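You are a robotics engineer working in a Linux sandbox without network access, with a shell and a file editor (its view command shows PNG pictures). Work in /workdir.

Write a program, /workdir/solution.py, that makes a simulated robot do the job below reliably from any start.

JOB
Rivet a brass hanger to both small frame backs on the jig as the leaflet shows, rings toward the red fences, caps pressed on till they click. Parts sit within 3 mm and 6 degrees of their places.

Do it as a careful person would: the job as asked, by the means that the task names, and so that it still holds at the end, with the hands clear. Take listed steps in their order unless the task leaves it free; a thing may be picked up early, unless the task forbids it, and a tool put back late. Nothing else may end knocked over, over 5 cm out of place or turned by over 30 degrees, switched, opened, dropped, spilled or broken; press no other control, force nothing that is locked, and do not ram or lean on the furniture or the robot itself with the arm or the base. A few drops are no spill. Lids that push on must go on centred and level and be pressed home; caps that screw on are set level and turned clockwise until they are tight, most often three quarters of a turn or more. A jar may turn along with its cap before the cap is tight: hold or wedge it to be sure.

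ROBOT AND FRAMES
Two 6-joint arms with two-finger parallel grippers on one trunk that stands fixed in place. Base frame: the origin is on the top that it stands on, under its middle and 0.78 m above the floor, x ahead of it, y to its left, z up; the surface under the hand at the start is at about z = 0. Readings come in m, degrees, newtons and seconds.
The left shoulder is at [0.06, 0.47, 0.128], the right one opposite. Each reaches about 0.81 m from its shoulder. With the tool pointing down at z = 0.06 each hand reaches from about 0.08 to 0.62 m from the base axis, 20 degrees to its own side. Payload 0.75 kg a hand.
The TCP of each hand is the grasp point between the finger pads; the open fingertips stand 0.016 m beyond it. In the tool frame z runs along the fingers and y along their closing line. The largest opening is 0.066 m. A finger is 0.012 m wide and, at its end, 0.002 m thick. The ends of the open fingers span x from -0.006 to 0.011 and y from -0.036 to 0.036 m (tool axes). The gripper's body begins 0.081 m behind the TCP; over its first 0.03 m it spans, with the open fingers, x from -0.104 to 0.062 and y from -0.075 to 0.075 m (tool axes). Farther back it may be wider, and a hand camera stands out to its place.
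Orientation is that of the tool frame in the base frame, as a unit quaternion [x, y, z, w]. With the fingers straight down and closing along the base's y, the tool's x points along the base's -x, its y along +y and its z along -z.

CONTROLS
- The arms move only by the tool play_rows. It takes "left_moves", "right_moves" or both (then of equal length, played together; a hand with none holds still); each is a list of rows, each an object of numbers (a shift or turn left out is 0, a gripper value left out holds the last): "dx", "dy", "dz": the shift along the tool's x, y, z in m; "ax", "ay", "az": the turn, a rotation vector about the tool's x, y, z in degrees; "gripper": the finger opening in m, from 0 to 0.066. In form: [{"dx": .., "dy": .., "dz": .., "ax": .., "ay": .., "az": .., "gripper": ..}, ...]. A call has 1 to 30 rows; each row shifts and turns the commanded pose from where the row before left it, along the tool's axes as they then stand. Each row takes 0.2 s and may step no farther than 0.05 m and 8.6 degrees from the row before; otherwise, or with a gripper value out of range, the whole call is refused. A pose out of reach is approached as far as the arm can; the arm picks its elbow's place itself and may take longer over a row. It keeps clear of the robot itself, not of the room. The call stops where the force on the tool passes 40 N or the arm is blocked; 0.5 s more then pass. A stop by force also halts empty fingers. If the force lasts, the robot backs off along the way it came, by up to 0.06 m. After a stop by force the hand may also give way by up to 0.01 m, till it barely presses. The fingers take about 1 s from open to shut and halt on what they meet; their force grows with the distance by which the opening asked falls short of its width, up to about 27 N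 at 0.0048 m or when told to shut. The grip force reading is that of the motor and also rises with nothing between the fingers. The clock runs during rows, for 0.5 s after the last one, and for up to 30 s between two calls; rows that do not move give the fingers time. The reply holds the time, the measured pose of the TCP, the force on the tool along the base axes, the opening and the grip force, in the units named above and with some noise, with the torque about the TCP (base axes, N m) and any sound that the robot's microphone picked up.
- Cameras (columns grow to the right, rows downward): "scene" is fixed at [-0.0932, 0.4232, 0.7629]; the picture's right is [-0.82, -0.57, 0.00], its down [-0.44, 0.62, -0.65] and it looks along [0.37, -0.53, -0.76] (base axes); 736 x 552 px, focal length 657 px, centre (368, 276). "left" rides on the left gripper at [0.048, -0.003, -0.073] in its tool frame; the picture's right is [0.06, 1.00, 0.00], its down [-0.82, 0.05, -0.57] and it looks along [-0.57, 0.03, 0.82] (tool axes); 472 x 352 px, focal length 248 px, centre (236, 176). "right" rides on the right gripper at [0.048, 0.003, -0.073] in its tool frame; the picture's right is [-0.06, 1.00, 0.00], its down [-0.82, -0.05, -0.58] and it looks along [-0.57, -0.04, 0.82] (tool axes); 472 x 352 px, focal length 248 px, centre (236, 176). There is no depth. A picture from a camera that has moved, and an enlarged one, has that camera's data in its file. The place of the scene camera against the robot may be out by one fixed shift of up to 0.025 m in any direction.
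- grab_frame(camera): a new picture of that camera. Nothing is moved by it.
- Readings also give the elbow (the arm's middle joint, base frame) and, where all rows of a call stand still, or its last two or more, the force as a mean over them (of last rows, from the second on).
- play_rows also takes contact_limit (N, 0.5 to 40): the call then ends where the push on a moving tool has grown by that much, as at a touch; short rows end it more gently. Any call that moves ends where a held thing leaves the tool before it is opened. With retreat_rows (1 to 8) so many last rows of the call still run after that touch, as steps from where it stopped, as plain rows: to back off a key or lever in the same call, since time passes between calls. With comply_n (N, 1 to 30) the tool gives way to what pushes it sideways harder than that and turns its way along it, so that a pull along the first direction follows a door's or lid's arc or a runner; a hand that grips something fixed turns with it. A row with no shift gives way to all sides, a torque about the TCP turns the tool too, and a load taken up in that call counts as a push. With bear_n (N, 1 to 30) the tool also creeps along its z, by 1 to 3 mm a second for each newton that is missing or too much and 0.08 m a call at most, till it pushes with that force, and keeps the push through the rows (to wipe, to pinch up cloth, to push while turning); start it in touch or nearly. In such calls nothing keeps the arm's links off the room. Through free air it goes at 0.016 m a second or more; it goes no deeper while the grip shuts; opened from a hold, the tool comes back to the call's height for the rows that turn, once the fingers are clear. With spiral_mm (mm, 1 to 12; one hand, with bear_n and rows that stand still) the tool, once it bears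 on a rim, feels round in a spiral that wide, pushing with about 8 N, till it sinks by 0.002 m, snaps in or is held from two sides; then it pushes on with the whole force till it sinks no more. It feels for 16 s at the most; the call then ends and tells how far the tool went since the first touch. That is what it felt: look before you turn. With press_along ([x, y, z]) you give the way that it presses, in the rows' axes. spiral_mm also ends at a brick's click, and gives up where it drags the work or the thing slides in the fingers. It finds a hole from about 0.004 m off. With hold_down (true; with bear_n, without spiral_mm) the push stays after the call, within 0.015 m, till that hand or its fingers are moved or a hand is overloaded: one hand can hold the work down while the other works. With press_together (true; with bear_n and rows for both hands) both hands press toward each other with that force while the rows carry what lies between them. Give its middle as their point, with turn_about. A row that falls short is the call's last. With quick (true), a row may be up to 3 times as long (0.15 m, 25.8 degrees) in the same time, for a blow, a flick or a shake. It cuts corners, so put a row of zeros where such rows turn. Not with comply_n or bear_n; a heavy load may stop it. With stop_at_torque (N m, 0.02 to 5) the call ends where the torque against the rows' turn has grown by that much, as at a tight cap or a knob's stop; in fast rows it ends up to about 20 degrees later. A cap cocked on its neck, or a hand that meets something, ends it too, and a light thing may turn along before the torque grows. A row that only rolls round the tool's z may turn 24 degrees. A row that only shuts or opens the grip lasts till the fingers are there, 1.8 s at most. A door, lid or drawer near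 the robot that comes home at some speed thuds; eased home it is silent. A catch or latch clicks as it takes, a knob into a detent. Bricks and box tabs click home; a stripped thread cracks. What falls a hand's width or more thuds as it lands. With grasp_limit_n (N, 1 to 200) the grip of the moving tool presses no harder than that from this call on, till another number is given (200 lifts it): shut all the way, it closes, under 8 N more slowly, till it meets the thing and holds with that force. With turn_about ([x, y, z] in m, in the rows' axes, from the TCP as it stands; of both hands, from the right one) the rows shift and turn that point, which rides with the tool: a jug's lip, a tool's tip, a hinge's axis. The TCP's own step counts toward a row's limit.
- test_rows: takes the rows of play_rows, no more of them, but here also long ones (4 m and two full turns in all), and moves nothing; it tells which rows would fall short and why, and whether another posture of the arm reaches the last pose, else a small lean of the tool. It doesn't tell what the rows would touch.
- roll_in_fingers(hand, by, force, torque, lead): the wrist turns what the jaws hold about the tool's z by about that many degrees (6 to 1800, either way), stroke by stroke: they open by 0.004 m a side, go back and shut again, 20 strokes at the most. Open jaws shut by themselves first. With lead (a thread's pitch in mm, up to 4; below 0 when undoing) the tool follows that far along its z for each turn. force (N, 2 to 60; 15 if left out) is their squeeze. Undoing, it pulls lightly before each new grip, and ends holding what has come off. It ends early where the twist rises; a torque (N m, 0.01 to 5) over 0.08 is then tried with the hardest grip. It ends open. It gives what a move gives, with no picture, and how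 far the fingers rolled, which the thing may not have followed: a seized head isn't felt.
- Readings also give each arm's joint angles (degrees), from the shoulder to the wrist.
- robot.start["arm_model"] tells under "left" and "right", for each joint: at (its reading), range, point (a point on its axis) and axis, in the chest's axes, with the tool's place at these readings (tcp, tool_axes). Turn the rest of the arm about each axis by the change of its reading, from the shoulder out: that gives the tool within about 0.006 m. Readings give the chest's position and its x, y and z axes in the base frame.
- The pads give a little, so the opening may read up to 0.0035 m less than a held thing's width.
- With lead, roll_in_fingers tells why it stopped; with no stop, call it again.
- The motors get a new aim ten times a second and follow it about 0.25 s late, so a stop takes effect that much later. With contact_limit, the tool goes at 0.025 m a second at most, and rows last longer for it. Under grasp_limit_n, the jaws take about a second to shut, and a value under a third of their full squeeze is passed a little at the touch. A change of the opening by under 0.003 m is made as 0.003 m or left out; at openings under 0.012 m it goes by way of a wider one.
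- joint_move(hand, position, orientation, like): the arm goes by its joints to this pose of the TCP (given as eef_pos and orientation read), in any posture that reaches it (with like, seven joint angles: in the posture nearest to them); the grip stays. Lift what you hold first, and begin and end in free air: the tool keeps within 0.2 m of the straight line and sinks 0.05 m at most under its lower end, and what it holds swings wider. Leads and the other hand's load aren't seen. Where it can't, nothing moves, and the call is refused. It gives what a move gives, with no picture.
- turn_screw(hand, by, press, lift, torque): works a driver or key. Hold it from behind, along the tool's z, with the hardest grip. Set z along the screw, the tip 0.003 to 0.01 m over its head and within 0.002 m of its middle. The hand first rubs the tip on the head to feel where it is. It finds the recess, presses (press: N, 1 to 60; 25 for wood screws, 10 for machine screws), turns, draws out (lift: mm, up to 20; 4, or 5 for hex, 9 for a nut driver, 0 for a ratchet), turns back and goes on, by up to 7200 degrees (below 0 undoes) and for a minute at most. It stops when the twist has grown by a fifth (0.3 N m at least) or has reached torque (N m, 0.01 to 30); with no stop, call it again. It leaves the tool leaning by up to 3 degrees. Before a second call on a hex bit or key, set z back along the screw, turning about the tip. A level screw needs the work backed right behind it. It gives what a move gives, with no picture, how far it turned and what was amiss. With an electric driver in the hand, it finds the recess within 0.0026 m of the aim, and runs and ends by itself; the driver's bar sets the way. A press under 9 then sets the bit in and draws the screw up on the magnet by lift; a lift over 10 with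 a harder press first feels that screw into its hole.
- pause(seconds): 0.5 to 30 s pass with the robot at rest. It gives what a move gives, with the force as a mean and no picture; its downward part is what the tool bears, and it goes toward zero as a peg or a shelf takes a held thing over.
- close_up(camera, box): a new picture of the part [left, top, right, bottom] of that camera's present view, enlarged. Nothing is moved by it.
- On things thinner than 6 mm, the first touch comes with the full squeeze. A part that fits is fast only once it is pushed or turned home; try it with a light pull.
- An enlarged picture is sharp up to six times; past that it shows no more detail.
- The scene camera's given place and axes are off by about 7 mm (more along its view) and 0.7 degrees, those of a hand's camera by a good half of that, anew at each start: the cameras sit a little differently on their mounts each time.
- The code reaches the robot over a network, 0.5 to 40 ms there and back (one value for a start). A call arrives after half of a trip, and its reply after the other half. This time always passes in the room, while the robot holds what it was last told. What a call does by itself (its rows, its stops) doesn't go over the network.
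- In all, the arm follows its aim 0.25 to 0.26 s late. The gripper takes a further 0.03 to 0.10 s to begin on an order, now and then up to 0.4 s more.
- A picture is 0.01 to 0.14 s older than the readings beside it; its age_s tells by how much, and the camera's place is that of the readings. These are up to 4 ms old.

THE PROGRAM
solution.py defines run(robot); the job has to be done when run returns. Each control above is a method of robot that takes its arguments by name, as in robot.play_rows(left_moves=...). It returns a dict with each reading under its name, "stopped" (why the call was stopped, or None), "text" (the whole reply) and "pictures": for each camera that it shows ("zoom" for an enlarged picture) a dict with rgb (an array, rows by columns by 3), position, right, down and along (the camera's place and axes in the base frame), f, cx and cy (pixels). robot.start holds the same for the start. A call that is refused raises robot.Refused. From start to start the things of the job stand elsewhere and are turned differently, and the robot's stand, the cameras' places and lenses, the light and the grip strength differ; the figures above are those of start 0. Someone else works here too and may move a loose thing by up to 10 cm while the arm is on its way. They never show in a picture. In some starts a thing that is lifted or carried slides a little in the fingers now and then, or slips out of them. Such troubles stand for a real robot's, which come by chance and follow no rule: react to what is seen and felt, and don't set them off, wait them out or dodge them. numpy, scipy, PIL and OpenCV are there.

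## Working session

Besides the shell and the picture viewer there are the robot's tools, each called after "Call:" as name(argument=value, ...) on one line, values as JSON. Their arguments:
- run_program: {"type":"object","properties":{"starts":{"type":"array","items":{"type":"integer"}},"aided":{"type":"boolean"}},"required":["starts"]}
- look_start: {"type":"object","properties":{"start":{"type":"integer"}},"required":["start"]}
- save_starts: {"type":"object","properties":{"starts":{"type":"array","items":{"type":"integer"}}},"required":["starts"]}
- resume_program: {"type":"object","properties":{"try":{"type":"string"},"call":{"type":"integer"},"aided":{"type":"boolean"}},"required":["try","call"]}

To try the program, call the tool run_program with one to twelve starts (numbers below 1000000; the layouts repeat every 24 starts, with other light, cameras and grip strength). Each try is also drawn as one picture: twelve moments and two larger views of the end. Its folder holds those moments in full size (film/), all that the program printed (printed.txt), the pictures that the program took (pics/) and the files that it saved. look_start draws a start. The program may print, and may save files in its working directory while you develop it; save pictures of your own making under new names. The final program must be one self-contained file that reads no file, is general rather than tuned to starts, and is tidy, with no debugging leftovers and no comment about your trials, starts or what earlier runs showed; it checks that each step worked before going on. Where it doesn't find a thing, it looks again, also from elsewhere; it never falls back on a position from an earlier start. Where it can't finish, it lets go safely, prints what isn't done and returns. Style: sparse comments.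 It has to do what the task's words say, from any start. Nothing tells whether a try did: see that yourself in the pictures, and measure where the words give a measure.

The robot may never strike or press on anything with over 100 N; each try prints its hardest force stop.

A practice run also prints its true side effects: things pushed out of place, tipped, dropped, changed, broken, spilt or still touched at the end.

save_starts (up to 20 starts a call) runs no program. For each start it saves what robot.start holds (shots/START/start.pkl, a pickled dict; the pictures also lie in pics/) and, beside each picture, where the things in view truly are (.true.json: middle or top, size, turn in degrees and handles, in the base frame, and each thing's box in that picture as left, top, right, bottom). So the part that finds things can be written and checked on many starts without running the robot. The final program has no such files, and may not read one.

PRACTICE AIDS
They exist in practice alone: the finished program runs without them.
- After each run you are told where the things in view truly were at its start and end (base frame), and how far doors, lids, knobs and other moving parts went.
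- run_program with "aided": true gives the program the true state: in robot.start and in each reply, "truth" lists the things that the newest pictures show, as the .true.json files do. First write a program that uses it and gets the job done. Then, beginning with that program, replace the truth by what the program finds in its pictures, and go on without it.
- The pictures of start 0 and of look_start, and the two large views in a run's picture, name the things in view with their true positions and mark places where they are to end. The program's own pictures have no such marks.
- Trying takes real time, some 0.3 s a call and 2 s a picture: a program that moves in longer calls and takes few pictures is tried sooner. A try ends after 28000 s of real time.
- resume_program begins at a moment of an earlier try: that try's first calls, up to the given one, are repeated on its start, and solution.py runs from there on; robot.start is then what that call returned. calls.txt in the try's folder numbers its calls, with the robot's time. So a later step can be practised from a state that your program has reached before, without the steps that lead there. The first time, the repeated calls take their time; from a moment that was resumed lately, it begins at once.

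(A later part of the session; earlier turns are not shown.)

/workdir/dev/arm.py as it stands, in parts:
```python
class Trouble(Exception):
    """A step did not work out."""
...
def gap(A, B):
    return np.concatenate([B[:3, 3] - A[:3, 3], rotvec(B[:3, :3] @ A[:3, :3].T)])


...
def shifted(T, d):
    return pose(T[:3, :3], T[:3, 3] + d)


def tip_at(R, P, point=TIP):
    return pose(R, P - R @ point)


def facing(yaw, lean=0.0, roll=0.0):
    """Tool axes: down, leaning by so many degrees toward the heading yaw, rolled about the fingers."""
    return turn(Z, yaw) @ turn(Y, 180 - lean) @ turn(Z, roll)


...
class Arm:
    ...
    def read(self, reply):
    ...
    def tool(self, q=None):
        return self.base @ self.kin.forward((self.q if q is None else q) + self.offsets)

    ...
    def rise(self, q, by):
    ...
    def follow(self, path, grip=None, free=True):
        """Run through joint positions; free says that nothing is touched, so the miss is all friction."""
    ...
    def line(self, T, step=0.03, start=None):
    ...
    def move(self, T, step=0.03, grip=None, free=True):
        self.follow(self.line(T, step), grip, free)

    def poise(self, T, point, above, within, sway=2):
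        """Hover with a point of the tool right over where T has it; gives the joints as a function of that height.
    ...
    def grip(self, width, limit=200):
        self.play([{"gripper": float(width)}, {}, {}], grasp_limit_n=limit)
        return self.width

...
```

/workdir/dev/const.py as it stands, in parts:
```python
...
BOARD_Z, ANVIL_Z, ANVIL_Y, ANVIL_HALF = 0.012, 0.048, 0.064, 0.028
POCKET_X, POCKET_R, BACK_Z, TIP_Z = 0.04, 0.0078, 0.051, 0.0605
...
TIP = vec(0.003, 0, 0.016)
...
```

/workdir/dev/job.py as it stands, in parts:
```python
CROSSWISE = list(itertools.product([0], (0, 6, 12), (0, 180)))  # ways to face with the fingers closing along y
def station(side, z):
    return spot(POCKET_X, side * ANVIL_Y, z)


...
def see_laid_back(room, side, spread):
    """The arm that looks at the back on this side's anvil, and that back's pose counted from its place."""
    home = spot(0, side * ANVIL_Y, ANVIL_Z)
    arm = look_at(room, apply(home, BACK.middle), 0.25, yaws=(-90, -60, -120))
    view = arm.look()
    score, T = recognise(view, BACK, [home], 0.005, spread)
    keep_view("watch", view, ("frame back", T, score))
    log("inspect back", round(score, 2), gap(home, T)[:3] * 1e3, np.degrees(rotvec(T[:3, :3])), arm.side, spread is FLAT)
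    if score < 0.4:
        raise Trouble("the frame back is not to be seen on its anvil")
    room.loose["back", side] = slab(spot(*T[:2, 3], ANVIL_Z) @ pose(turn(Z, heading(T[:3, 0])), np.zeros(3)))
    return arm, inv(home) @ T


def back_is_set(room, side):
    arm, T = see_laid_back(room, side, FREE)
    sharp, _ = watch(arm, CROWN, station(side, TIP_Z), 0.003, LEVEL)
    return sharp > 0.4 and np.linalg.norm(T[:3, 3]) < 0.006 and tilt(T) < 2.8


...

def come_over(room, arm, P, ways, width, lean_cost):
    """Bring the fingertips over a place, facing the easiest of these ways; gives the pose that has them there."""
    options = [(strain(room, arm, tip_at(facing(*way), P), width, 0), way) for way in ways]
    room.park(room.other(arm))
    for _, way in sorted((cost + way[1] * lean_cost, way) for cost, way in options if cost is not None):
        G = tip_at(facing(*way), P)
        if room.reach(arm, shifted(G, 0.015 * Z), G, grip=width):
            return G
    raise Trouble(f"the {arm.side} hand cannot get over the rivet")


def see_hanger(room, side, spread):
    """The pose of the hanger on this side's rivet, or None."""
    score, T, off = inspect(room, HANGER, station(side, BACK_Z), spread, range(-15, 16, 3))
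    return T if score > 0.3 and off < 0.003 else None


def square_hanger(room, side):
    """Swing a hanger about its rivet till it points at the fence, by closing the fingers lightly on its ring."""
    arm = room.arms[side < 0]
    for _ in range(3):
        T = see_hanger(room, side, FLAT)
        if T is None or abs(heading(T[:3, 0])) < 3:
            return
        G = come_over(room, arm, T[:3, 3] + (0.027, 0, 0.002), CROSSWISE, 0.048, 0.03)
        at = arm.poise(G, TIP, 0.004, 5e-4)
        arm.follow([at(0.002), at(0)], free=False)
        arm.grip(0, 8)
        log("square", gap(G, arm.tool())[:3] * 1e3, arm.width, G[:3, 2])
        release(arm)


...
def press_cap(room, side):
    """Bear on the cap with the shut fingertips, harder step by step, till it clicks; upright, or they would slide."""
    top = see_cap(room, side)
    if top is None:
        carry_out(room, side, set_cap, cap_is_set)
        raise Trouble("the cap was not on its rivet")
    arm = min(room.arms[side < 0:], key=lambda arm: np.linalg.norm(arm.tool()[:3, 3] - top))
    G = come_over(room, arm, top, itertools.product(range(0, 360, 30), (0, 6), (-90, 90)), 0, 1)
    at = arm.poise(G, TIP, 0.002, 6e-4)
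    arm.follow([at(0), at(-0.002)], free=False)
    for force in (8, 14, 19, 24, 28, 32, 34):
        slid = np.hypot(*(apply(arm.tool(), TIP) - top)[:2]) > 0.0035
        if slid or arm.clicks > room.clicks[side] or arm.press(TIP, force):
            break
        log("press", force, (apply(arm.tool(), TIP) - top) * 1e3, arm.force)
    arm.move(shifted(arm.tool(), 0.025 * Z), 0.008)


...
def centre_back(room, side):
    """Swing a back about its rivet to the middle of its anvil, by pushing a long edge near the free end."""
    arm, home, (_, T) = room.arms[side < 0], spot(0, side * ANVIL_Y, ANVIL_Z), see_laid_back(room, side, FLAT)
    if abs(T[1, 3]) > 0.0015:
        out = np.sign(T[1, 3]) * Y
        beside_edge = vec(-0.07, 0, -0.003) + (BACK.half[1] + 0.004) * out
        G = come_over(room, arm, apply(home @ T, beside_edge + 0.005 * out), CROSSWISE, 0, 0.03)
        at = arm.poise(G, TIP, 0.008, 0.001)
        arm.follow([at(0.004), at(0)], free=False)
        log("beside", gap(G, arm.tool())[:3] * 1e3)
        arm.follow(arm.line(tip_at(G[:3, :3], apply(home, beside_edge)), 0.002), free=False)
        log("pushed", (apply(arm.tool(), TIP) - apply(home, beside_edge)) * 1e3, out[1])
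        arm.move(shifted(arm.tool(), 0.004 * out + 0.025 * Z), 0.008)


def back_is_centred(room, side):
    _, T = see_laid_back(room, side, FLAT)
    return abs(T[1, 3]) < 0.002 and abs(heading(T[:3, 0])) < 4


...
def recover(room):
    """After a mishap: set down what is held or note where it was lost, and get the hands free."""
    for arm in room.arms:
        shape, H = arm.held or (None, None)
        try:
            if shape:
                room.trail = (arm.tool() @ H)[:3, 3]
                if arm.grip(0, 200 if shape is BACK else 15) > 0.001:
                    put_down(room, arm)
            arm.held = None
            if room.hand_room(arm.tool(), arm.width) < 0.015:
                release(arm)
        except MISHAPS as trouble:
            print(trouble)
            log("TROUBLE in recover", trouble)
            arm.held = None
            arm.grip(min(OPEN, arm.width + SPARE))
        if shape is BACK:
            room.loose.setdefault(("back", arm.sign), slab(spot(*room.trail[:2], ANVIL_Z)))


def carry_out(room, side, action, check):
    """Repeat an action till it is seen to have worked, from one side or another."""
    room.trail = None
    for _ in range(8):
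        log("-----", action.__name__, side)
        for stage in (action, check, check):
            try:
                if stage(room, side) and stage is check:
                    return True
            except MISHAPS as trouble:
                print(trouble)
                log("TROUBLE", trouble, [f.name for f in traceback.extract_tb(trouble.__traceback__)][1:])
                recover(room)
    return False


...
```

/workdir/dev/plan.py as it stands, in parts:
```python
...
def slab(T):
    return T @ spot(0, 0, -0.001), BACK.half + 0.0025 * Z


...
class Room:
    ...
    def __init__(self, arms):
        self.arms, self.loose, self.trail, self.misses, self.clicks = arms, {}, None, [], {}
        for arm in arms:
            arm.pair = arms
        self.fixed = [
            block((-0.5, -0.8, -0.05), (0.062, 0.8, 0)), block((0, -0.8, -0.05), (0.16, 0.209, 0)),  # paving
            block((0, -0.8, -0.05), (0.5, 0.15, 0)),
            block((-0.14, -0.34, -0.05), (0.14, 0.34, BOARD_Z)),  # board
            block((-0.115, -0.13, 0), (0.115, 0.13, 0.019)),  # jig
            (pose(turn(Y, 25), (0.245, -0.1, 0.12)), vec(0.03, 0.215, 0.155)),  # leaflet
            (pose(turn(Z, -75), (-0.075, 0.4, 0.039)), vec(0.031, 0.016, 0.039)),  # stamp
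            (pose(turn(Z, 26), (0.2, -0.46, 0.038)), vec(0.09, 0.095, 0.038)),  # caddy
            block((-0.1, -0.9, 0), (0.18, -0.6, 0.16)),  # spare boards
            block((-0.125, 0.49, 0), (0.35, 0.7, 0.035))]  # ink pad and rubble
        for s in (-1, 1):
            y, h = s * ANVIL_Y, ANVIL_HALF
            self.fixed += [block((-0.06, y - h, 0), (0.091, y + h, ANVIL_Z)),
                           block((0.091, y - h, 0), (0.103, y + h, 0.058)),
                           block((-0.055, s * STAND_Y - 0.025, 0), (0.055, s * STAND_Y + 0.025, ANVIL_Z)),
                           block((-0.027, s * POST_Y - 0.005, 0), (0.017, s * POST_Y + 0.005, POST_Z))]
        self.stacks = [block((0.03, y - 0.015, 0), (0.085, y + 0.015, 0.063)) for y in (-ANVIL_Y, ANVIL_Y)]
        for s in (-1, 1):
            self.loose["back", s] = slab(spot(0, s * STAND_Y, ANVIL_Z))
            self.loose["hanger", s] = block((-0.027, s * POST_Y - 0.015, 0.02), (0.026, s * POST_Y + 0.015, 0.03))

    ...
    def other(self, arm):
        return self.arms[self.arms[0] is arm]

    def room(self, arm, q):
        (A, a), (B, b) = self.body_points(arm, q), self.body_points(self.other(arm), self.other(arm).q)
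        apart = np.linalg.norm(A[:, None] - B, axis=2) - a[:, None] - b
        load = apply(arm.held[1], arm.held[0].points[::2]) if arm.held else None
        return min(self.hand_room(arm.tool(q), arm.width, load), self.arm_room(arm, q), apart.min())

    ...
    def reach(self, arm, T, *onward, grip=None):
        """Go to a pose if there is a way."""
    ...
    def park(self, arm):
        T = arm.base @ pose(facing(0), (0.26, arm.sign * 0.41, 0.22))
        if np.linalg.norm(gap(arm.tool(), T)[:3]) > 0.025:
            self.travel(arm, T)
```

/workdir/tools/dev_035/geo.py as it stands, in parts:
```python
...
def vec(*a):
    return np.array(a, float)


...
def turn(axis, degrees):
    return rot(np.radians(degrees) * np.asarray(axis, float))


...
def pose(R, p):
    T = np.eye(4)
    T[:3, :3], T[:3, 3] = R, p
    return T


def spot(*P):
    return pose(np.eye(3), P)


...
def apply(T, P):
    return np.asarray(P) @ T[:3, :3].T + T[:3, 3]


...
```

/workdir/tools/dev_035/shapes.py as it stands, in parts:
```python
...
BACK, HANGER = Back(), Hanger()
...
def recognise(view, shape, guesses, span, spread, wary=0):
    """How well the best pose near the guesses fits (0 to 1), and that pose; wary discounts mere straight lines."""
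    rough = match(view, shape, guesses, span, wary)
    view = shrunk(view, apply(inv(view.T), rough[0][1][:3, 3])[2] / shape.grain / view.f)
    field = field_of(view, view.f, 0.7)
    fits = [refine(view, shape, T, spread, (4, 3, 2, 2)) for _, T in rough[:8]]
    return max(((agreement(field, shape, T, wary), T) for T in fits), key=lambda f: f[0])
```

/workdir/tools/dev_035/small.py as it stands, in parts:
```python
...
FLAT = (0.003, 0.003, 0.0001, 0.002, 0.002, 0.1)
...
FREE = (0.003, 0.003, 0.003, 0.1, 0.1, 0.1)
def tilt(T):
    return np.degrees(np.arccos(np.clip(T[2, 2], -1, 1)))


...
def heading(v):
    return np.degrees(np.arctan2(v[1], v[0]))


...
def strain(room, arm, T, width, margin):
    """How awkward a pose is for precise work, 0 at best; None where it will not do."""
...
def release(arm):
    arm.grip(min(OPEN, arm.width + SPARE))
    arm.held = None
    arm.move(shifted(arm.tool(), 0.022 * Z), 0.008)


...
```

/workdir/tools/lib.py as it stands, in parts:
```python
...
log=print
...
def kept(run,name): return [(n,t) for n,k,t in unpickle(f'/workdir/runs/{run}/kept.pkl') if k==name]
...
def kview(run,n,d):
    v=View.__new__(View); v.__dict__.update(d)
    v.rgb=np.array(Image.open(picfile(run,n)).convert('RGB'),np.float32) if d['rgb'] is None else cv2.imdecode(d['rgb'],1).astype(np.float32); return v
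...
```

```bash
cd /workdir; python3 - <<'E'
p='dev/job.py'; s=open(p).read()

s=s.replace('''    score, T = recognise(view, BACK, [home], 0.005, spread)
''','''    score, T = recognise(view, BACK, [home @ pose(turn(Z, a), np.zeros(3)) for a in range(-24, 25, 3)], 0.03, spread)
''')
s=s.replace('''    return sharp > 0.4 and np.linalg.norm(T[:3, 3]) < 0.006 and tilt(T) < 2.8
''','''    room.threaded[side] = sharp > 0.4 and np.linalg.norm(T[:3, 3]) < 0.006 and tilt(T) < 2.8
    return room.threaded[side]
''')
old=s[s.index("def come_over("):s.index("def see_hanger(")]
new='''def come_down(room, arm, P, above, width, ways=CROSSWISE, lean_cost=0.03):
    """Lower the fingertips to a place from so far above it, facing the easiest of these ways; gives that pose."""
    options = [(strain(room, arm, tip_at(facing(*way), P), width, 0), way) for way in ways]
    room.park(room.other(arm))
    for _, way in sorted((cost + way[1] * lean_cost, way) for cost, way in options if cost is not None):
        G = tip_at(facing(*way), P)
        if room.reach(arm, shifted(G, 0.017 * Z), G, grip=width):
            at = arm.poise(G, TIP, above, 6e-4)
            arm.follow([at(above / 2), at(0)], free=False)
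            log("came down", gap(G, arm.tool())[:3] * 1e3, way)
            return G
    raise Trouble(f"there is no room for the {arm.side} hand")


def reseat(room, side):
    """If a back has been knocked aside with its rivet, draw that by its tip to the pocket and stir it in."""
    arm, (_, T) = room.arms[side < 0], see_laid_back(room, side, FREE)
    off = (apply(T, BACK.hole) - BACK.hole) * (1, 1, 0)
    if np.linalg.norm(off) > 0.004:
        G = shifted(come_down(room, arm, station(side, TIP_Z - 0.003)[:3, 3] + off, 0.008, 0.026), -off)
        arm.grip(0, 15)
        path = arm.line(G, 0.003)
        for step in [turn(Z, a) @ (0.002, 0, -0.004) for a in range(0, 450, 45)] + [-0.002 * Z]:
            path += arm.line(shifted(G, step), start=path[-1])
        arm.follow(path, free=False)
        log("reseat", off * 1e3, arm.width, gap(G, arm.tool())[:3] * 1e3, arm.force)
        release(arm)
        see_laid_back(room, side, FREE)


'''
s=s.replace(old,new)
s=s.replace('''        G = come_over(room, arm, T[:3, 3] + (0.027, 0, 0.002), CROSSWISE, 0.048, 0.03)
        at = arm.poise(G, TIP, 0.004, 5e-4)
        arm.follow([at(0.002), at(0)], free=False)
        arm.grip(0, 8)
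        log("square", gap(G, arm.tool())[:3] * 1e3, arm.width, G[:3, 2])
''','''        come_down(room, arm, T[:3, 3] + (0.027, 0, 0.002), 0.004, 0.048)
        arm.grip(0, 8)
        log("square", arm.width)
''')
s=s.replace('''    G = come_over(room, arm, top, itertools.product(range(0, 360, 30), (0, 6), (-90, 90)), 0, 1)
    at = arm.poise(G, TIP, 0.002, 6e-4)
    arm.follow([at(0), at(-0.002)], free=False)
''','''    come_down(room, arm, top - 0.002 * Z, 0.004, 0, list(itertools.product(range(0, 360, 30), (0, 6), (-90, 90))), 1)
''')
s=s.replace('''        G = come_over(room, arm, apply(home @ T, beside_edge + 0.005 * out), CROSSWISE, 0, 0.03)
        at = arm.poise(G, TIP, 0.008, 0.001)
        arm.follow([at(0.004), at(0)], free=False)
        log("beside", gap(G, arm.tool())[:3] * 1e3)
''','''        G = come_down(room, arm, apply(home @ T, beside_edge + 0.004 * out), 0.008, 0)
''')
s=s.replace('''    return abs(T[1, 3]) < 0.002 and abs(heading(T[:3, 0])) < 4
''','''    return abs(T[0, 3]) < 0.003 and abs(T[1, 3]) < 0.002 and abs(heading(T[:3, 0])) < 4
''')
s=s.replace('''                if arm.grip(0, 200 if shape is BACK else 15) > 0.001:
''','''                if arm.grip(0, 200 if shape is BACK else 15) > 0.001:
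                    arm.follow(arm.rise(arm.q, 0.015), free=False)
''')
s=s.replace('''    for _ in range(8):
        log("-----", action.__name__, side)
        for stage in (action, check, check):
''','''    for attempt in range(8):
        log("-----", action.__name__, side)
        for stage in [reseat] * int(attempt > 0 and room.threaded[side]) + [action, check, check]:
''')
open(p,'w').write(s)
p='dev/plan.py'; s=open(p).read()
s=s.replace('''        self.arms, self.loose, self.trail, self.misses, self.clicks = arms, {}, None, [], {}
''','''        self.arms, self.loose, self.trail, self.misses = arms, {}, None, []
        self.clicks, self.threaded = {}, {1: False, -1: False}
''')
open(p,'w').write(s)
E
cat > tools/wide.py <<'E'
import os; os.environ['MODS']='geo const arm vis shapes plan setup small'
exec(open('/workdir/tools/lib.py').read())
import time
for run in sys.argv[1:]:
    for n,(d,extra) in kept(run,'watch'):
        if not extra or extra[0]!='frame back' or n<200: continue
        T=extra[1]; side=np.sign(T[1,3])
        if abs(T[1,3])>0.1 or T[2,3]>0.055: continue
        v=kview(run,n,d); home=spot(0,side*ANVIL_Y,ANVIL_Z); t=time.time()
        out=[]
        for sp in (FREE,FLAT):
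            s,W=recognise(v,BACK,[home @ pose(turn(Z,a),np.zeros(3)) for a in range(-24,25,3)],0.03,sp)
            out+=[round(s,2),gap(home,W)[:2]*1e3,round(heading(W[:3,0]),1)]
        print(run,n,'old',round(extra[2],2),gap(home,T)[:2]*1e3,round(heading(T[:3,0]),1),'wide',*out,round(time.time()-t,1))
E
OMP_NUM_THREADS=1 python3 tools/wide.py 043_start319 043_start201 043_start5 043_start337
```

```text
043_start319 300 old 0.75 [-1.04 -4.28] 3.3 wide 0.75 [-1.04 -4.28] 3.3 0.72 [-1.26 -4.42] 3.4 0.3
043_start319 380 old 0.74 [-1.72  2.89] -3.0 wide 0.74 [-2.09  2.8 ] -3.0 0.74 [-1.83  2.9 ] -3.0 0.3
043_start319 497 old 0.68 [-3.21  2.35] -1.5 wide 0.73 [-1.62  2.01] -1.5 0.71 [-0.35  2.29] -1.5 0.3
043_start319 507 old 0.73 [-0.01  1.15] -0.4 wide 0.74 [0.05 1.2 ] -0.3 0.73 [-0.    1.16] -0.4 0.3
043_start319 578 old 0.74 [-0.57 -3.49] 3.0 wide 0.77 [-0.52 -3.88] 3.1 0.74 [-0.57 -3.51] 3.0 0.3
043_start319 588 old 0.72 [ 0.25 -0.49] 0.2 wide 0.79 [-0.97  0.54] -0.1 0.72 [ 0.25 -0.49] 0.2 0.3
043_start201 232 old 0.75 [-1.79  1.25] -1.6 wide 0.75 [-1.74  1.27] -1.6 0.72 [-1.2   0.59] -1.8 0.3
043_start201 312 old 0.77 [-1.25 -1.7 ] 1.8 wide 0.77 [-1.24 -1.7 ] 1.8 0.77 [-1.29 -1.74] 1.8 0.3
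043_start201 709 old 0.54 [-1.19 -2.28] 4.1 wide 0.58 [ 2.49 -2.28] 4.4 0.54 [-1.19 -2.27] 4.1 0.3
043_start201 719 old 0.56 [0.34 0.2 ] 1.4 wide 0.56 [1.59 0.23] 1.5 0.56 [0.34 0.2 ] 1.4 0.3
043_start5 202 old 0.77 [-1.19  0.45] -2.0 wide 0.77 [-1.19  0.45] -2.0 0.77 [-1.13  0.52] -2.1 0.2
043_start5 282 old 0.77 [-1.64 -1.06] 2.6 wide 0.77 [-1.62 -1.04] 2.6 0.77 [-1.72 -1.09] 2.6 0.2
043_start5 412 old 0.79 [-1.22 -1.06] 3.2 wide 0.79 [-1.1  -1.04] 3.3 0.79 [-1.19 -1.07] 3.2 0.2
043_start5 415 old 0.7 [-0.83 -1.12] 3.1 wide 0.71 [-0.94 -1.15] 3.1 0.71 [-0.81 -1.12] 3.1 0.2
043_start5 475 old 0.74 [-0.3   1.19] -3.0 wide 0.74 [-0.2   1.11] -3.0 0.74 [-0.3   1.19] -3.0 0.2
043_start5 478 old 0.79 [-0.51  1.04] -2.9 wide 0.79 [-0.58  1.01] -2.9 0.79 [-0.51  1.04] -2.9 0.2
043_start337 225 old 0.72 [-2.26  1.41] -2.4 wide 0.73 [-1.74  1.32] -2.4 0.73 [-1.31  1.35] -2.5 0.2
043_start337 303 old 0.7 [-1.51  2.59] -3.0 wide 0.7 [-1.7   2.57] -3.0 0.69 [-1.47  2.59] -3.0 0.2
043_start337 436 old 0.71 [-1.14  3.14] -2.6 wide 0.71 [-1.13  3.18] -2.6 0.71 [-1.15  3.14] -2.6 0.2
043_start337 449 old 0.7 [-0.74  1.21] -1.1 wide 0.7 [-0.7   1.26] -1.1 0.7 [-0.75  1.22] -1.1 0.2
043_start337 561 old 0.73 [-0.99  1.05] -2.9 wide 0.74 [-0.96  0.96] -2.9 0.73 [-0.99  1.05] -2.9 0.2
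043_start337 564 old 0.8 [-0.48  1.12] -2.9 wide 0.8 [-0.6   1.06] -2.8 0.8 [-0.47  1.13] -2.9 0.2
```

```bash
cd /workdir; python3 - <<'E'
p='dev/job.py'; s=open(p).read()
s=s.replace('''    room.loose["back", side] = slab(spot(*T[:2, 3], ANVIL_Z) @ pose(turn(Z, heading(T[:3, 0])), np.zeros(3)))
''','''    if room.threaded[side]:
        room.loose["back", side] = slab(pose(turn(Z, heading(T[:3, 0])), vec(*T[:2, 3], ANVIL_Z)))
''')
open(p,'w').write(s)
E
cat > dev/inject5.py <<'E'


def _wrap(action):
    def wrapped(room, side):
        start = room.arms[0].robot.start
        rng = np.random.default_rng(int(abs(np.sum(start["left_eef_pos"]) + np.sum(start["right_force"])) * 1e4) + int(side > 0))
        stage = rng.choice(["set_hanger", "set_hanger", "set_cap", "centre_back"])
        if stage == action.__name__ and side not in DONE:
            DONE.add(side)
            arm, off = room.arms[side < 0], vec(rng.uniform(-0.012, -0.003), rng.choice([-1, 1]) * rng.uniform(0.006, 0.016), 0)
            G = come_down(room, arm, station(side, TIP_Z - 0.004)[:3, 3], 0.008, 0.026)
            arm.grip(0, 15)
            arm.move(shifted(G, 0.004 * Z), 0.002, free=False)
            arm.move(shifted(G, 0.003 * Z + off), 0.003, free=False)
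            release(arm)
            log("INJECT", stage, side, off * 1e3)
            if stage == "centre_back":
                raise Trouble("injected")
        return action(room, side)
    wrapped.__name__ = action.__name__
    return wrapped
DONE = set()
STEPS = [(sides, [(n, _wrap(a), c) for n, a, c in steps]) for sides, steps in STEPS]
E
tools/mk.sh inject5.py
```

```text
(no output)
```

Call:
run_program(starts=[201,5,2,14], aided=true)

```text
start 201: the program ran to its end; ended at 2610 s after 1486 calls; force stops 0; side effects: none; picture: runs/046_start201/film.png
truly, at the start (base frame, m): press rivet middle [0.372, 0.306, 0.005], turned 63.0 degrees; small frame back middle [0.335, 0.145, 0.05], turned -90.0 degrees; brass hanger middle [0.334, 0.242, 0.027], turned -90.0 degrees; press rivet middle [0.283, -0.432, 0.007], turned 12.0 degrees; small frame back middle [0.335, -0.265, 0.05], turned 90.0 degrees; brass hanger middle [0.334, -0.362, 0.027], turned -90.0 degrees; rivet cap middle [0.456, 0.198, 0.017], turned -79.0 degrees; rivet cap middle [0.467, -0.282, 0.017], turned -5.0 degrees; riveting jig middle [0.335, -0.06, 0.035], turned -90.0 degrees; riveting board middle [0.335, -0.06, 0.024], turned -90.0 degrees; rubber stamp middle [0.26, 0.34, 0.039], turned -75.0 degrees; mortar crumb middle [0.487, 0.209, -0.004], turned -90.0 degrees; riveting leaflet middle [0.59, -0.16, 0.133], turned -90.0 degrees; tile shard middle [0.441, 0.403, -0.004], turned -90.0 degrees; mortar lump middle [0.495, 0.409, -0.002], turned -90.0 degrees; tile shard middle [0.562, 0.118, -0.004], turned -90.0 degrees
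truly, at the end (base frame, m): small frame back middle [0.335, 0.004, 0.05], turned -91.0 degrees; brass hanger middle [0.392, 0.004, 0.054], turned -89.0 degrees; small frame back middle [0.335, -0.123, 0.05], turned -90.0 degrees; brass hanger middle [0.392, -0.124, 0.054], turned -91.0 degrees; rivet cap middle [0.375, 0.003, 0.058], turned -92.0 degrees; rivet cap middle [0.376, -0.124, 0.058], turned -68.0 degrees; rubber stamp middle [0.26, 0.34, 0.039], turned -75.0 degrees; ink pad middle [0.29, 0.49, 0.008], turned -90.0 degrees; tile shard middle [0.441, 0.403, -0.004], turned -90.0 degrees; mortar lump middle [0.447, 0.474, 0.004], turned -90.0 degrees; mortar lump middle [0.495, 0.409, -0.002], turned -90.0 degrees; wooden caddy middle [0.53, -0.523, 0.033], turned -65.0 degrees; picture hanger middle [0.55, -0.447, 0.013], turned 147.0 degrees; wire spool middle [0.509, -0.591, 0.015], turned -70.0 degrees; picture hanger middle [0.569, -0.459, 0.017], turned -90.0 degrees; nail punch middle [0.553, -0.529, 0.012], turned 26.0 degrees
the rivet's tip is not to be seen
the hanger cannot be brought to its place in this grip
the hanger does not go on
the rivet's tip is not to be seen
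the hanger does not go on
the hanger is no longer where it was
the rivet's tip is not to be seen
the cap cannot be brought to its place in this grip
the cap was not on its rivet

start 5: the program ran to its end; ended at 1025 s after 596 calls; force stops 0; side effects: none; picture: runs/046_start5/film.png
truly, at the start (base frame, m): press rivet middle [0.2, 0.205, 0.019], turned -170.0 degrees; small frame back middle [0.285, 0.145, 0.05], turned -90.0 degrees; brass hanger middle [0.284, 0.242, 0.027], turned -90.0 degrees; press rivet middle [0.135, -0.163, 0.007], turned 107.0 degrees; small frame back middle [0.285, -0.265, 0.05], turned 90.0 degrees; brass hanger middle [0.283, -0.362, 0.027], turned -90.0 degrees; rivet cap middle [0.395, 0.147, 0.017], turned 37.0 degrees; rivet cap middle [0.395, -0.305, 0.017], turned -115.0 degrees; riveting jig middle [0.285, -0.06, 0.035], turned -90.0 degrees; riveting board middle [0.285, -0.06, 0.024], turned -90.0 degrees; mortar crumb middle [0.437, 0.209, -0.004], turned -90.0 degrees; rubber stamp middle [0.21, 0.34, 0.039], turned -75.0 degrees; tile shard middle [0.391, 0.403, -0.004], turned -90.0 degrees; mortar lump middle [0.445, 0.409, -0.002], turned -90.0 degrees; tile shard middle [0.512, 0.117, -0.004], turned -90.0 degrees; riveting leaflet middle [0.54, -0.16, 0.133], turned -90.0 degrees
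truly, at the end (base frame, m): small frame back middle [0.285, 0.005, 0.05], turned -91.0 degrees; brass hanger middle [0.341, 0.004, 0.054], turned -92.0 degrees; small frame back middle [0.285, -0.124, 0.05], turned -90.0 degrees; brass hanger middle [0.342, -0.124, 0.054], turned -89.0 degrees; rivet cap middle [0.325, 0.004, 0.058], turned 21.0 degrees; rivet cap middle [0.325, -0.125, 0.058], turned -100.0 degrees; rubber stamp middle [0.21, 0.34, 0.039], turned -75.0 degrees; ink pad middle [0.24, 0.49, 0.008], turned -90.0 degrees; tile shard middle [0.391, 0.403, -0.004], turned -90.0 degrees; mortar lump middle [0.397, 0.474, 0.004], turned -90.0 degrees; split rivet middle [0.414, -0.516, 0.014], turned -159.0 degrees; split rivet middle [0.425, -0.514, 0.012], turned 130.0 degrees; mortar lump middle [0.445, 0.409, -0.002], turned -90.0 degrees; wooden caddy middle [0.48, -0.523, 0.033], turned -66.0 degrees; picture hanger middle [0.5, -0.447, 0.013], turned 147.0 degrees; picture hanger ring middle [0.506, -0.457, 0.02], turned to 26.2 degrees (shut 0.0, open 100.0)
truly, parts that move: picture hanger ring turns from 0 (shut) to 100 (open) degrees: 26.2 at the start, 26.2 to 26.2 on the way, 26.2 at the end
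the rivet's tip is not to be seen
injected

start 2: the program ran to its end; ended at 1098 s after 621 calls; force stops 0; side effects: none; picture: runs/046_start2/film.png
truly, at the start (base frame, m): press rivet middle [0.309, 0.083, 0.019], turned 169.0 degrees; small frame back middle [0.285, 0.145, 0.05], turned -90.0 degrees; brass hanger middle [0.284, 0.242, 0.027], turned -90.0 degrees; press rivet middle [0.173, -0.232, 0.019], turned -21.0 degrees; small frame back middle [0.285, -0.265, 0.05], turned 90.0 degrees; brass hanger middle [0.283, -0.362, 0.027], turned -90.0 degrees; rivet cap middle [0.4, 0.096, 0.017], turned 156.0 degrees; riveting jig middle [0.285, -0.06, 0.035], turned -90.0 degrees; mortar crumb middle [0.437, 0.209, -0.004], turned -90.0 degrees; riveting board middle [0.285, -0.06, 0.024], turned -90.0 degrees; rubber stamp middle [0.21, 0.34, 0.039], turned -75.0 degrees; tile shard middle [0.512, 0.117, -0.004], turned -90.0 degrees; riveting leaflet middle [0.54, -0.16, 0.133], turned -90.0 degrees; tile shard middle [0.391, 0.403, -0.004], turned -90.0 degrees; mortar lump middle [0.445, 0.409, -0.002], turned -90.0 degrees; mortar lump middle [0.397, 0.474, 0.004], turned -90.0 degrees
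truly, at the end (base frame, m): small frame back middle [0.284, 0.003, 0.05], turned -86.0 degrees; brass hanger middle [0.341, 0.006, 0.054], turned -88.0 degrees; small frame back middle [0.285, -0.124, 0.05], turned -90.0 degrees; brass hanger middle [0.341, -0.125, 0.054], turned -92.0 degrees; rivet cap middle [0.325, 0.005, 0.058], turned 140.0 degrees; rivet cap middle [0.324, -0.124, 0.058], turned -123.0 degrees; rubber stamp middle [0.21, 0.34, 0.039], turned -75.0 degrees; ink pad middle [0.24, 0.49, 0.008], turned -90.0 degrees; tile shard middle [0.391, 0.403, -0.004], turned -90.0 degrees; mortar lump middle [0.397, 0.474, 0.004], turned -90.0 degrees; mortar lump middle [0.445, 0.409, -0.002], turned -90.0 degrees; wooden caddy middle [0.48, -0.523, 0.033], turned -66.0 degrees; picture hanger middle [0.519, -0.46, 0.017], turned -90.0 degrees; wire spool middle [0.459, -0.592, 0.015], turned -70.0 degrees; picture hanger middle [0.525, -0.48, 0.01], turned -138.0 degrees; mortar lump middle [0.538, 0.439, 0.011], turned -90.0 degrees
the rivet's tip is not to be seen
injected

start 14: the program ran to its end; ended at 1445 s after 809 calls; force stops 0; side effects: none; picture: runs/046_start14/film.png
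truly, at the start (base frame, m): press rivet middle [0.225, 0.216, 0.019], turned 89.0 degrees; small frame back middle [0.285, 0.145, 0.05], turned -90.0 degrees; brass hanger middle [0.284, 0.242, 0.027], turned -90.0 degrees; press rivet middle [0.167, -0.244, 0.019], turned -32.0 degrees; small frame back middle [0.285, -0.265, 0.05], turned 90.0 degrees; brass hanger middle [0.283, -0.362, 0.027], turned -90.0 degrees; rivet cap middle [0.41, 0.09, 0.017], turned -123.0 degrees; rivet cap middle [0.347, -0.207, 0.017], turned -144.0 degrees; riveting jig middle [0.285, -0.06, 0.035], turned -90.0 degrees; riveting board middle [0.285, -0.06, 0.024], turned -90.0 degrees; riveting leaflet middle [0.54, -0.16, 0.133], turned -90.0 degrees; mortar crumb middle [0.437, 0.209, -0.004], turned -90.0 degrees; rubber stamp middle [0.21, 0.34, 0.039], turned -75.0 degrees; tile shard middle [0.512, 0.117, -0.004], turned -90.0 degrees; tile shard middle [0.391, 0.403, -0.004], turned -90.0 degrees; mortar lump middle [0.445, 0.409, -0.002], turned -90.0 degrees
truly, at the end (base frame, m): small frame back middle [0.284, 0.003, 0.05], turned -89.0 degrees; brass hanger middle [0.341, 0.003, 0.054], turned -91.0 degrees; small frame back middle [0.285, -0.123, 0.05], turned -91.0 degrees; brass hanger middle [0.342, -0.125, 0.054], turned -92.0 degrees; rivet cap middle [0.325, 0.004, 0.058], turned -108.0 degrees; rivet cap middle [0.326, -0.124, 0.058], turned 162.0 degrees; rubber stamp middle [0.21, 0.34, 0.039], turned -75.0 degrees; tile shard middle [0.391, 0.403, -0.004], turned -90.0 degrees; wooden caddy middle [0.48, -0.523, 0.033], turned -66.0 degrees; picture hanger middle [0.519, -0.46, 0.017], turned -90.0 degrees; riveting jig middle [0.285, -0.06,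 0.035], turned -90.0 degrees; riveting leaflet middle [0.54, -0.16, 0.133], turned -90.0 degrees; pencil stub middle [0.537, -0.582, 0.01], turned 119.0 degrees; riveting board middle [0.285, -0.06, 0.024], turned -90.0 degrees; picture hanger middle [0.618, -0.405, 0.002], turned -125.0 degrees; tile shard middle [0.512, 0.117, -0.004], turned -90.0 degrees
the rivet's tip is not to be seen
```

```bash
cd /workdir; for s in 201 5 2 14; do echo "== $s"; grep "INJECT\|reseat\|TROUBLE\|-----\|inspect back\|pushed" runs/046_start$s/log.txt | sed -n '/INJECT/,$p' | cut -c1-125 | awk '{a[NR]=$0} END{for(i=1;i<=NR;i++) print a[i]}' | grep -v "square_hanger\|press_cap" | head -60; done
```

```text
== 201
[315] INJECT set_hanger 1 [-3.67 11.17  0.  ]
[332] TROUBLE the rivet's tip is not to be seen ['wrapped', 'set_hanger', 'set_on']
[345] ----- set_hanger 1
[348] inspect back 0.84 [-1.57  0.63  3.34] [ 0.47 -3.55  6.34] left False
[361] reseat [-2.07  5.    0.  ] 0.0049 [ 1.78 -1.32  1.17] [-3.72  6.69  1.63]
[366] inspect back 0.8 [ 1.53 -3.47  3.77] [ 0.63 -4.02  6.07] left False
[405] TROUBLE the hanger cannot be brought to its place in this grip ['wrapped', 'set_hanger', 'set_on']
[418] ----- set_hanger 1
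[421] inspect back 0.84 [ 1.76 -2.13  3.84] [ 0.42 -3.69  5.15] left False
[495] TROUBLE the hanger does not go on ['wrapped', 'set_hanger', 'set_on']
[508] ----- set_hanger 1
[511] inspect back 0.85 [ 2.53 -6.59  3.96] [ 0.43 -3.56  4.72] left False
[565] TROUBLE the rivet's tip is not to be seen ['wrapped', 'set_hanger', 'set_on']
[578] ----- set_hanger 1
[581] inspect back 0.85 [ 2.31 -5.08  3.81] [ 0.47 -3.67  3.7 ] left False
[661] TROUBLE the hanger does not go on ['wrapped', 'set_hanger', 'set_on']
[674] ----- set_hanger 1
[677] inspect back 0.84 [ 1.88 -5.21  3.79] [ 0.51 -3.66  3.74] left False
[741] ----- set_hanger 1
[744] inspect back 0.75 [ 0.76 -6.29  5.92] [ 1.83 -4.29  4.38] left False
[765] TROUBLE the hanger is no longer where it was ['wrapped', 'set_hanger', 'pick']
[773] ----- set_hanger 1
[776] inspect back 0.73 [ 4.19 -2.23  1.9 ] [-0.42 -3.59 -5.88] left False
[790] reseat [ 3.71 -6.29  0.  ] 0.0171 [-0.16 -1.5   1.43] [-1.7   3.82  1.73]
[795] inspect back 0.76 [-0.75  2.94 -0.04] [ 0.89  0.13 -3.97] left False
[841] ----- set_hanger -1
[877] ----- set_cap -1
[890] INJECT set_cap -1 [-11.87   6.46   0.  ]
[913] TROUBLE the rivet's tip is not to be seen ['wrapped', 'set_cap', 'set_on']
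[927] ----- set_cap -1
[930] inspect back 0.8 [-12.29   2.45  -0.58] [ 1.99 -1.39  5.02] right False
[941] reseat [-12.52   5.83   0.  ] 0.0049 [-1.75  1.8  -0.54] [5.04 5.14 1.11]
[946] inspect back 0.77 [-1.2   0.75  1.12] [-0.36 -0.98  1.82] right False
[986] ----- set_cap -1
[1026] ----- set_cap -1
[1029] inspect back 0.75 [0.11 2.63 0.85] [-0.06 -1.06  1.74] right False
[1075] TROUBLE the cap cannot be brought to its place in this grip ['set_cap', 'set_on']
[1089] ----- set_cap -1
[1092] inspect back 0.76 [0.88 1.42 1.17] [-0.07 -0.98 -0.4 ] right False
[1127] ----- set_cap -1
[1130] inspect back 0.77 [1.31 2.21 0.66] [-0.   -0.96 -0.07] right False
[1168] ----- set_cap -1
[1171] inspect back 0.77 [1.45 2.11 0.72] [-0.14 -0.99 -0.03] right False
[1210] ----- set_cap -1
[1213] inspect back 0.76 [1.16 2.49 0.97] [ 0.18 -0.93  0.25] right False
[1255] ----- set_cap -1
[1258] inspect back 0.77 [1.29 2.94 0.57] [-0.03 -0.99 -0.  ] right False
[1298] ----- set_cap -1
[1301] inspect back 0.77 [1.71 2.79 1.27] [ 0.15 -0.95  0.05] right False
[1345] inspect back 0.77 [1.66 3.79 0.6 ] [-0.07 -1.17 -0.04] right False
[1353] reseat [1.59 3.76 0.  ] 0.0126 [ 0.27  1.55 -0.03] [6.89 7.   0.33]
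[1358] inspect back 0.72 [-1.38  2.13  3.29] [-2.31 -1.01 -1.55] right False
[1379] ----- centre_back -1
[1382] inspect back 0.71 [0.26 2.1  0.07] [ 0.02 -0.05 -1.19] right True
[1391] pushed [0.42 0.29 0.27] 1.0
[1395] inspect back 0.71 [ 0.22  1.21 -0.02] [-0.03  0.   -0.13] right True
[1401] ----- set_cap 1
[1463] ----- centre_back 1
[1467] inspect back 0.75 [-0.14  1.6  -0.02] [ 0.17 -0.   -3.38] left True
[1473] pushed [1.07 0.97 0.28] 1.0
== 5
[303] INJECT set_hanger 1 [-10.57  14.24   0.  ]
[319] TROUBLE the rivet's tip is not to be seen ['wrapped', 'set_hanger', 'set_on']
[332] ----- set_hanger 1
[335] inspect back 0.81 [-8.31  5.56  1.09] [ 0.07 -1.22  8.29] left False
[343] reseat [-8.8  11.32  0.  ] 0.0048 [ 0.17 -0.64 -2.69] [ 2.63 -4.18  4.1 ]
[348] inspect back 0.73 [-0.45 -1.3  -0.08] [ 0.53 -0.02  0.99] left False
[392] ----- set_hanger -1
[425] ----- set_cap -1
[478] ----- centre_back -1
[488] INJECT centre_back -1 [-7.07 10.47  0.  ]
[488] TROUBLE injected ['wrapped']
[491] inspect back 0.8 [-8.03  7.44  0.07] [ 0.04 -0.04  5.12] right True
[494] inspect back 0.73 [-7.98  7.19  0.06] [ 0.04 -0.03  5.08] right True
[494] ----- centre_back -1
[497] inspect back 0.8 [-8.34  7.36  1.11] [ 0.01 -1.27  4.97] right False
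[505] reseat [-8.57 10.82  0.  ] 0.0132 [-0.78 -0.4  -2.48] [ 4.84  6.11 -1.84]
[510] inspect back 0.74 [-0.13 -0.02 -0.19] [0.04 0.09 0.52] right False
[513] inspect back 0.76 [-0.37 -0.13  0.02] [0.02 0.01 0.47] right True
[516] inspect back 0.73 [-0.23 -0.26 -0.03] [-0.01  0.01  0.5 ] right True
[522] ----- set_cap 1
[582] ----- centre_back 1
[585] inspect back 0.71 [ 0.41  0.96 -0.08] [ 0.05  0.01 -0.54] left True
[588] inspect back 0.77 [ 0.04  0.7  -0.03] [ 0.03  0.02 -0.69] left True
== 2
[391] INJECT set_cap -1 [-11.76 -15.03   0.  ]
[414] TROUBLE the rivet's tip is not to be seen ['wrapped', 'set_cap', 'set_on']
[428] ----- set_cap -1
[431] inspect back 0.76 [-12.07  -8.65   0.97] [-0.08 -0.87 -9.35] right False
[438] reseat [-12.65 -15.14   0.  ] 0.0051 [-0.66  0.38 -3.17] [ 5.55  6.65 -2.04]
[443] inspect back 0.68 [-0.42  0.52 -0.13] [-0.31  0.17  0.3 ] right False
[499] ----- centre_back -1
[502] inspect back 0.69 [-0.22  0.57 -0.05] [-0.04  0.    0.39] right True
[505] inspect back 0.76 [-0.27  0.34 -0.01] [-0.01  0.01  0.4 ] right True
[511] ----- set_cap 1
[566] ----- centre_back 1
[581] INJECT centre_back 1 [-11.14 -13.56   0.  ]
[581] TROUBLE injected ['wrapped']
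[584] inspect back 0.82 [-13.51 -14.46   0.03] [-0.03 -0.05 -2.29] left True
[587] inspect back 0.83 [-13.51 -13.96   0.06] [-0.04 -0.08 -2.38] left True
[587] ----- centre_back 1
[590] inspect back 0.83 [-14.16 -13.97   0.71] [ 0.15 -1.38 -2.05] left False
[602] reseat [-14.27 -15.41   0.  ] 0.0131 [-0.55  0.31 -1.53] [-3.89  7.41 -0.21]
[607] inspect back 0.78 [-1.33 -1.5  -0.1 ] [0.78 0.35 3.44] left False
[610] inspect back 0.81 [-1.51 -1.38 -0.03] [0.03 0.01 3.49] left True
[613] inspect back 0.76 [-1.43 -1.46 -0.04] [ 0.07 -0.01  3.72] left True
== 14
[282] INJECT set_hanger 1 [-3.45 11.99  0.  ]
[313] ----- set_hanger -1
[346] ----- set_cap -1
[356] INJECT set_cap -1 [-11.35  14.57   0.  ]
[377] TROUBLE the rivet's tip is not to be seen ['wrapped', 'set_cap', 'set_on']
[391] ----- set_cap -1
[394] inspect back 0.78 [-11.25   9.47  -0.06] [ 0.41 -1.69  7.34] right False
[400] reseat [-11.68  14.55   0.  ] 0.0049 [-1.27  2.77  0.13] [4.58 5.95 0.66]
[405] inspect back 0.77 [-2.12  2.32  1.22] [-0.51 -1.16  0.11] right False
[443] ----- set_cap -1
[446] inspect back 0.77 [-1.1   2.93  1.16] [-0.4  -1.07  0.96] right False
[483] ----- set_cap -1
[486] inspect back 0.78 [-0.28  3.67  1.15] [-0.42 -1.11  1.71] right False
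[492] reseat [-0.37  4.89  0.  ] 0.013 [ 0.05  1.21 -0.29] [4.55 5.15 0.42]
[497] inspect back 0.73 [0.27 1.98 0.84] [-0.31 -1.3   0.19] right False
[532] ----- set_cap -1
[535] inspect back 0.76 [0.87 2.07 1.09] [-0.32 -1.06  0.32] right False
[570] ----- set_cap -1
[573] inspect back 0.76 [1.2  2.57 1.09] [-0.33 -1.04  0.1 ] right False
[610] ----- set_cap -1
[613] inspect back 0.77 [1.17 3.16 0.99] [-0.37 -1.05  0.15] right False
[649] ----- set_cap -1
[652] inspect back 0.77 [1.21 4.12 1.22] [-0.26 -1.09  0.15] right False
[658] reseat [1.14 4.25 0.  ] 0.0127 [ 0.02 -0.37 -0.65] [ 5.28  6.33 -1.52]
[663] inspect back 0.68 [-0.99  1.84  2.46] [-2.88 -0.03 -1.64] right False
[711] ----- centre_back -1
[714] inspect back 0.69 [ 0.32  2.03 -0.05] [-0.03 -0.01 -1.62] right True
[721] pushed [-0.07  0.93  1.82] 1.0
[725] inspect back 0.68 [ 0.4   1.08 -0.06] [-0.04 -0.01 -0.78] right True
[731] ----- set_cap 1
[783] ----- centre_back 1
[786] inspect back 0.72 [-1.01 -0.91 -0.04] [ 0.05 -0.    0.67] left True
[789] inspect back 0.79 [-0.69 -0.82  0.01] [ 0.01 -0.01  0.61] left True
```

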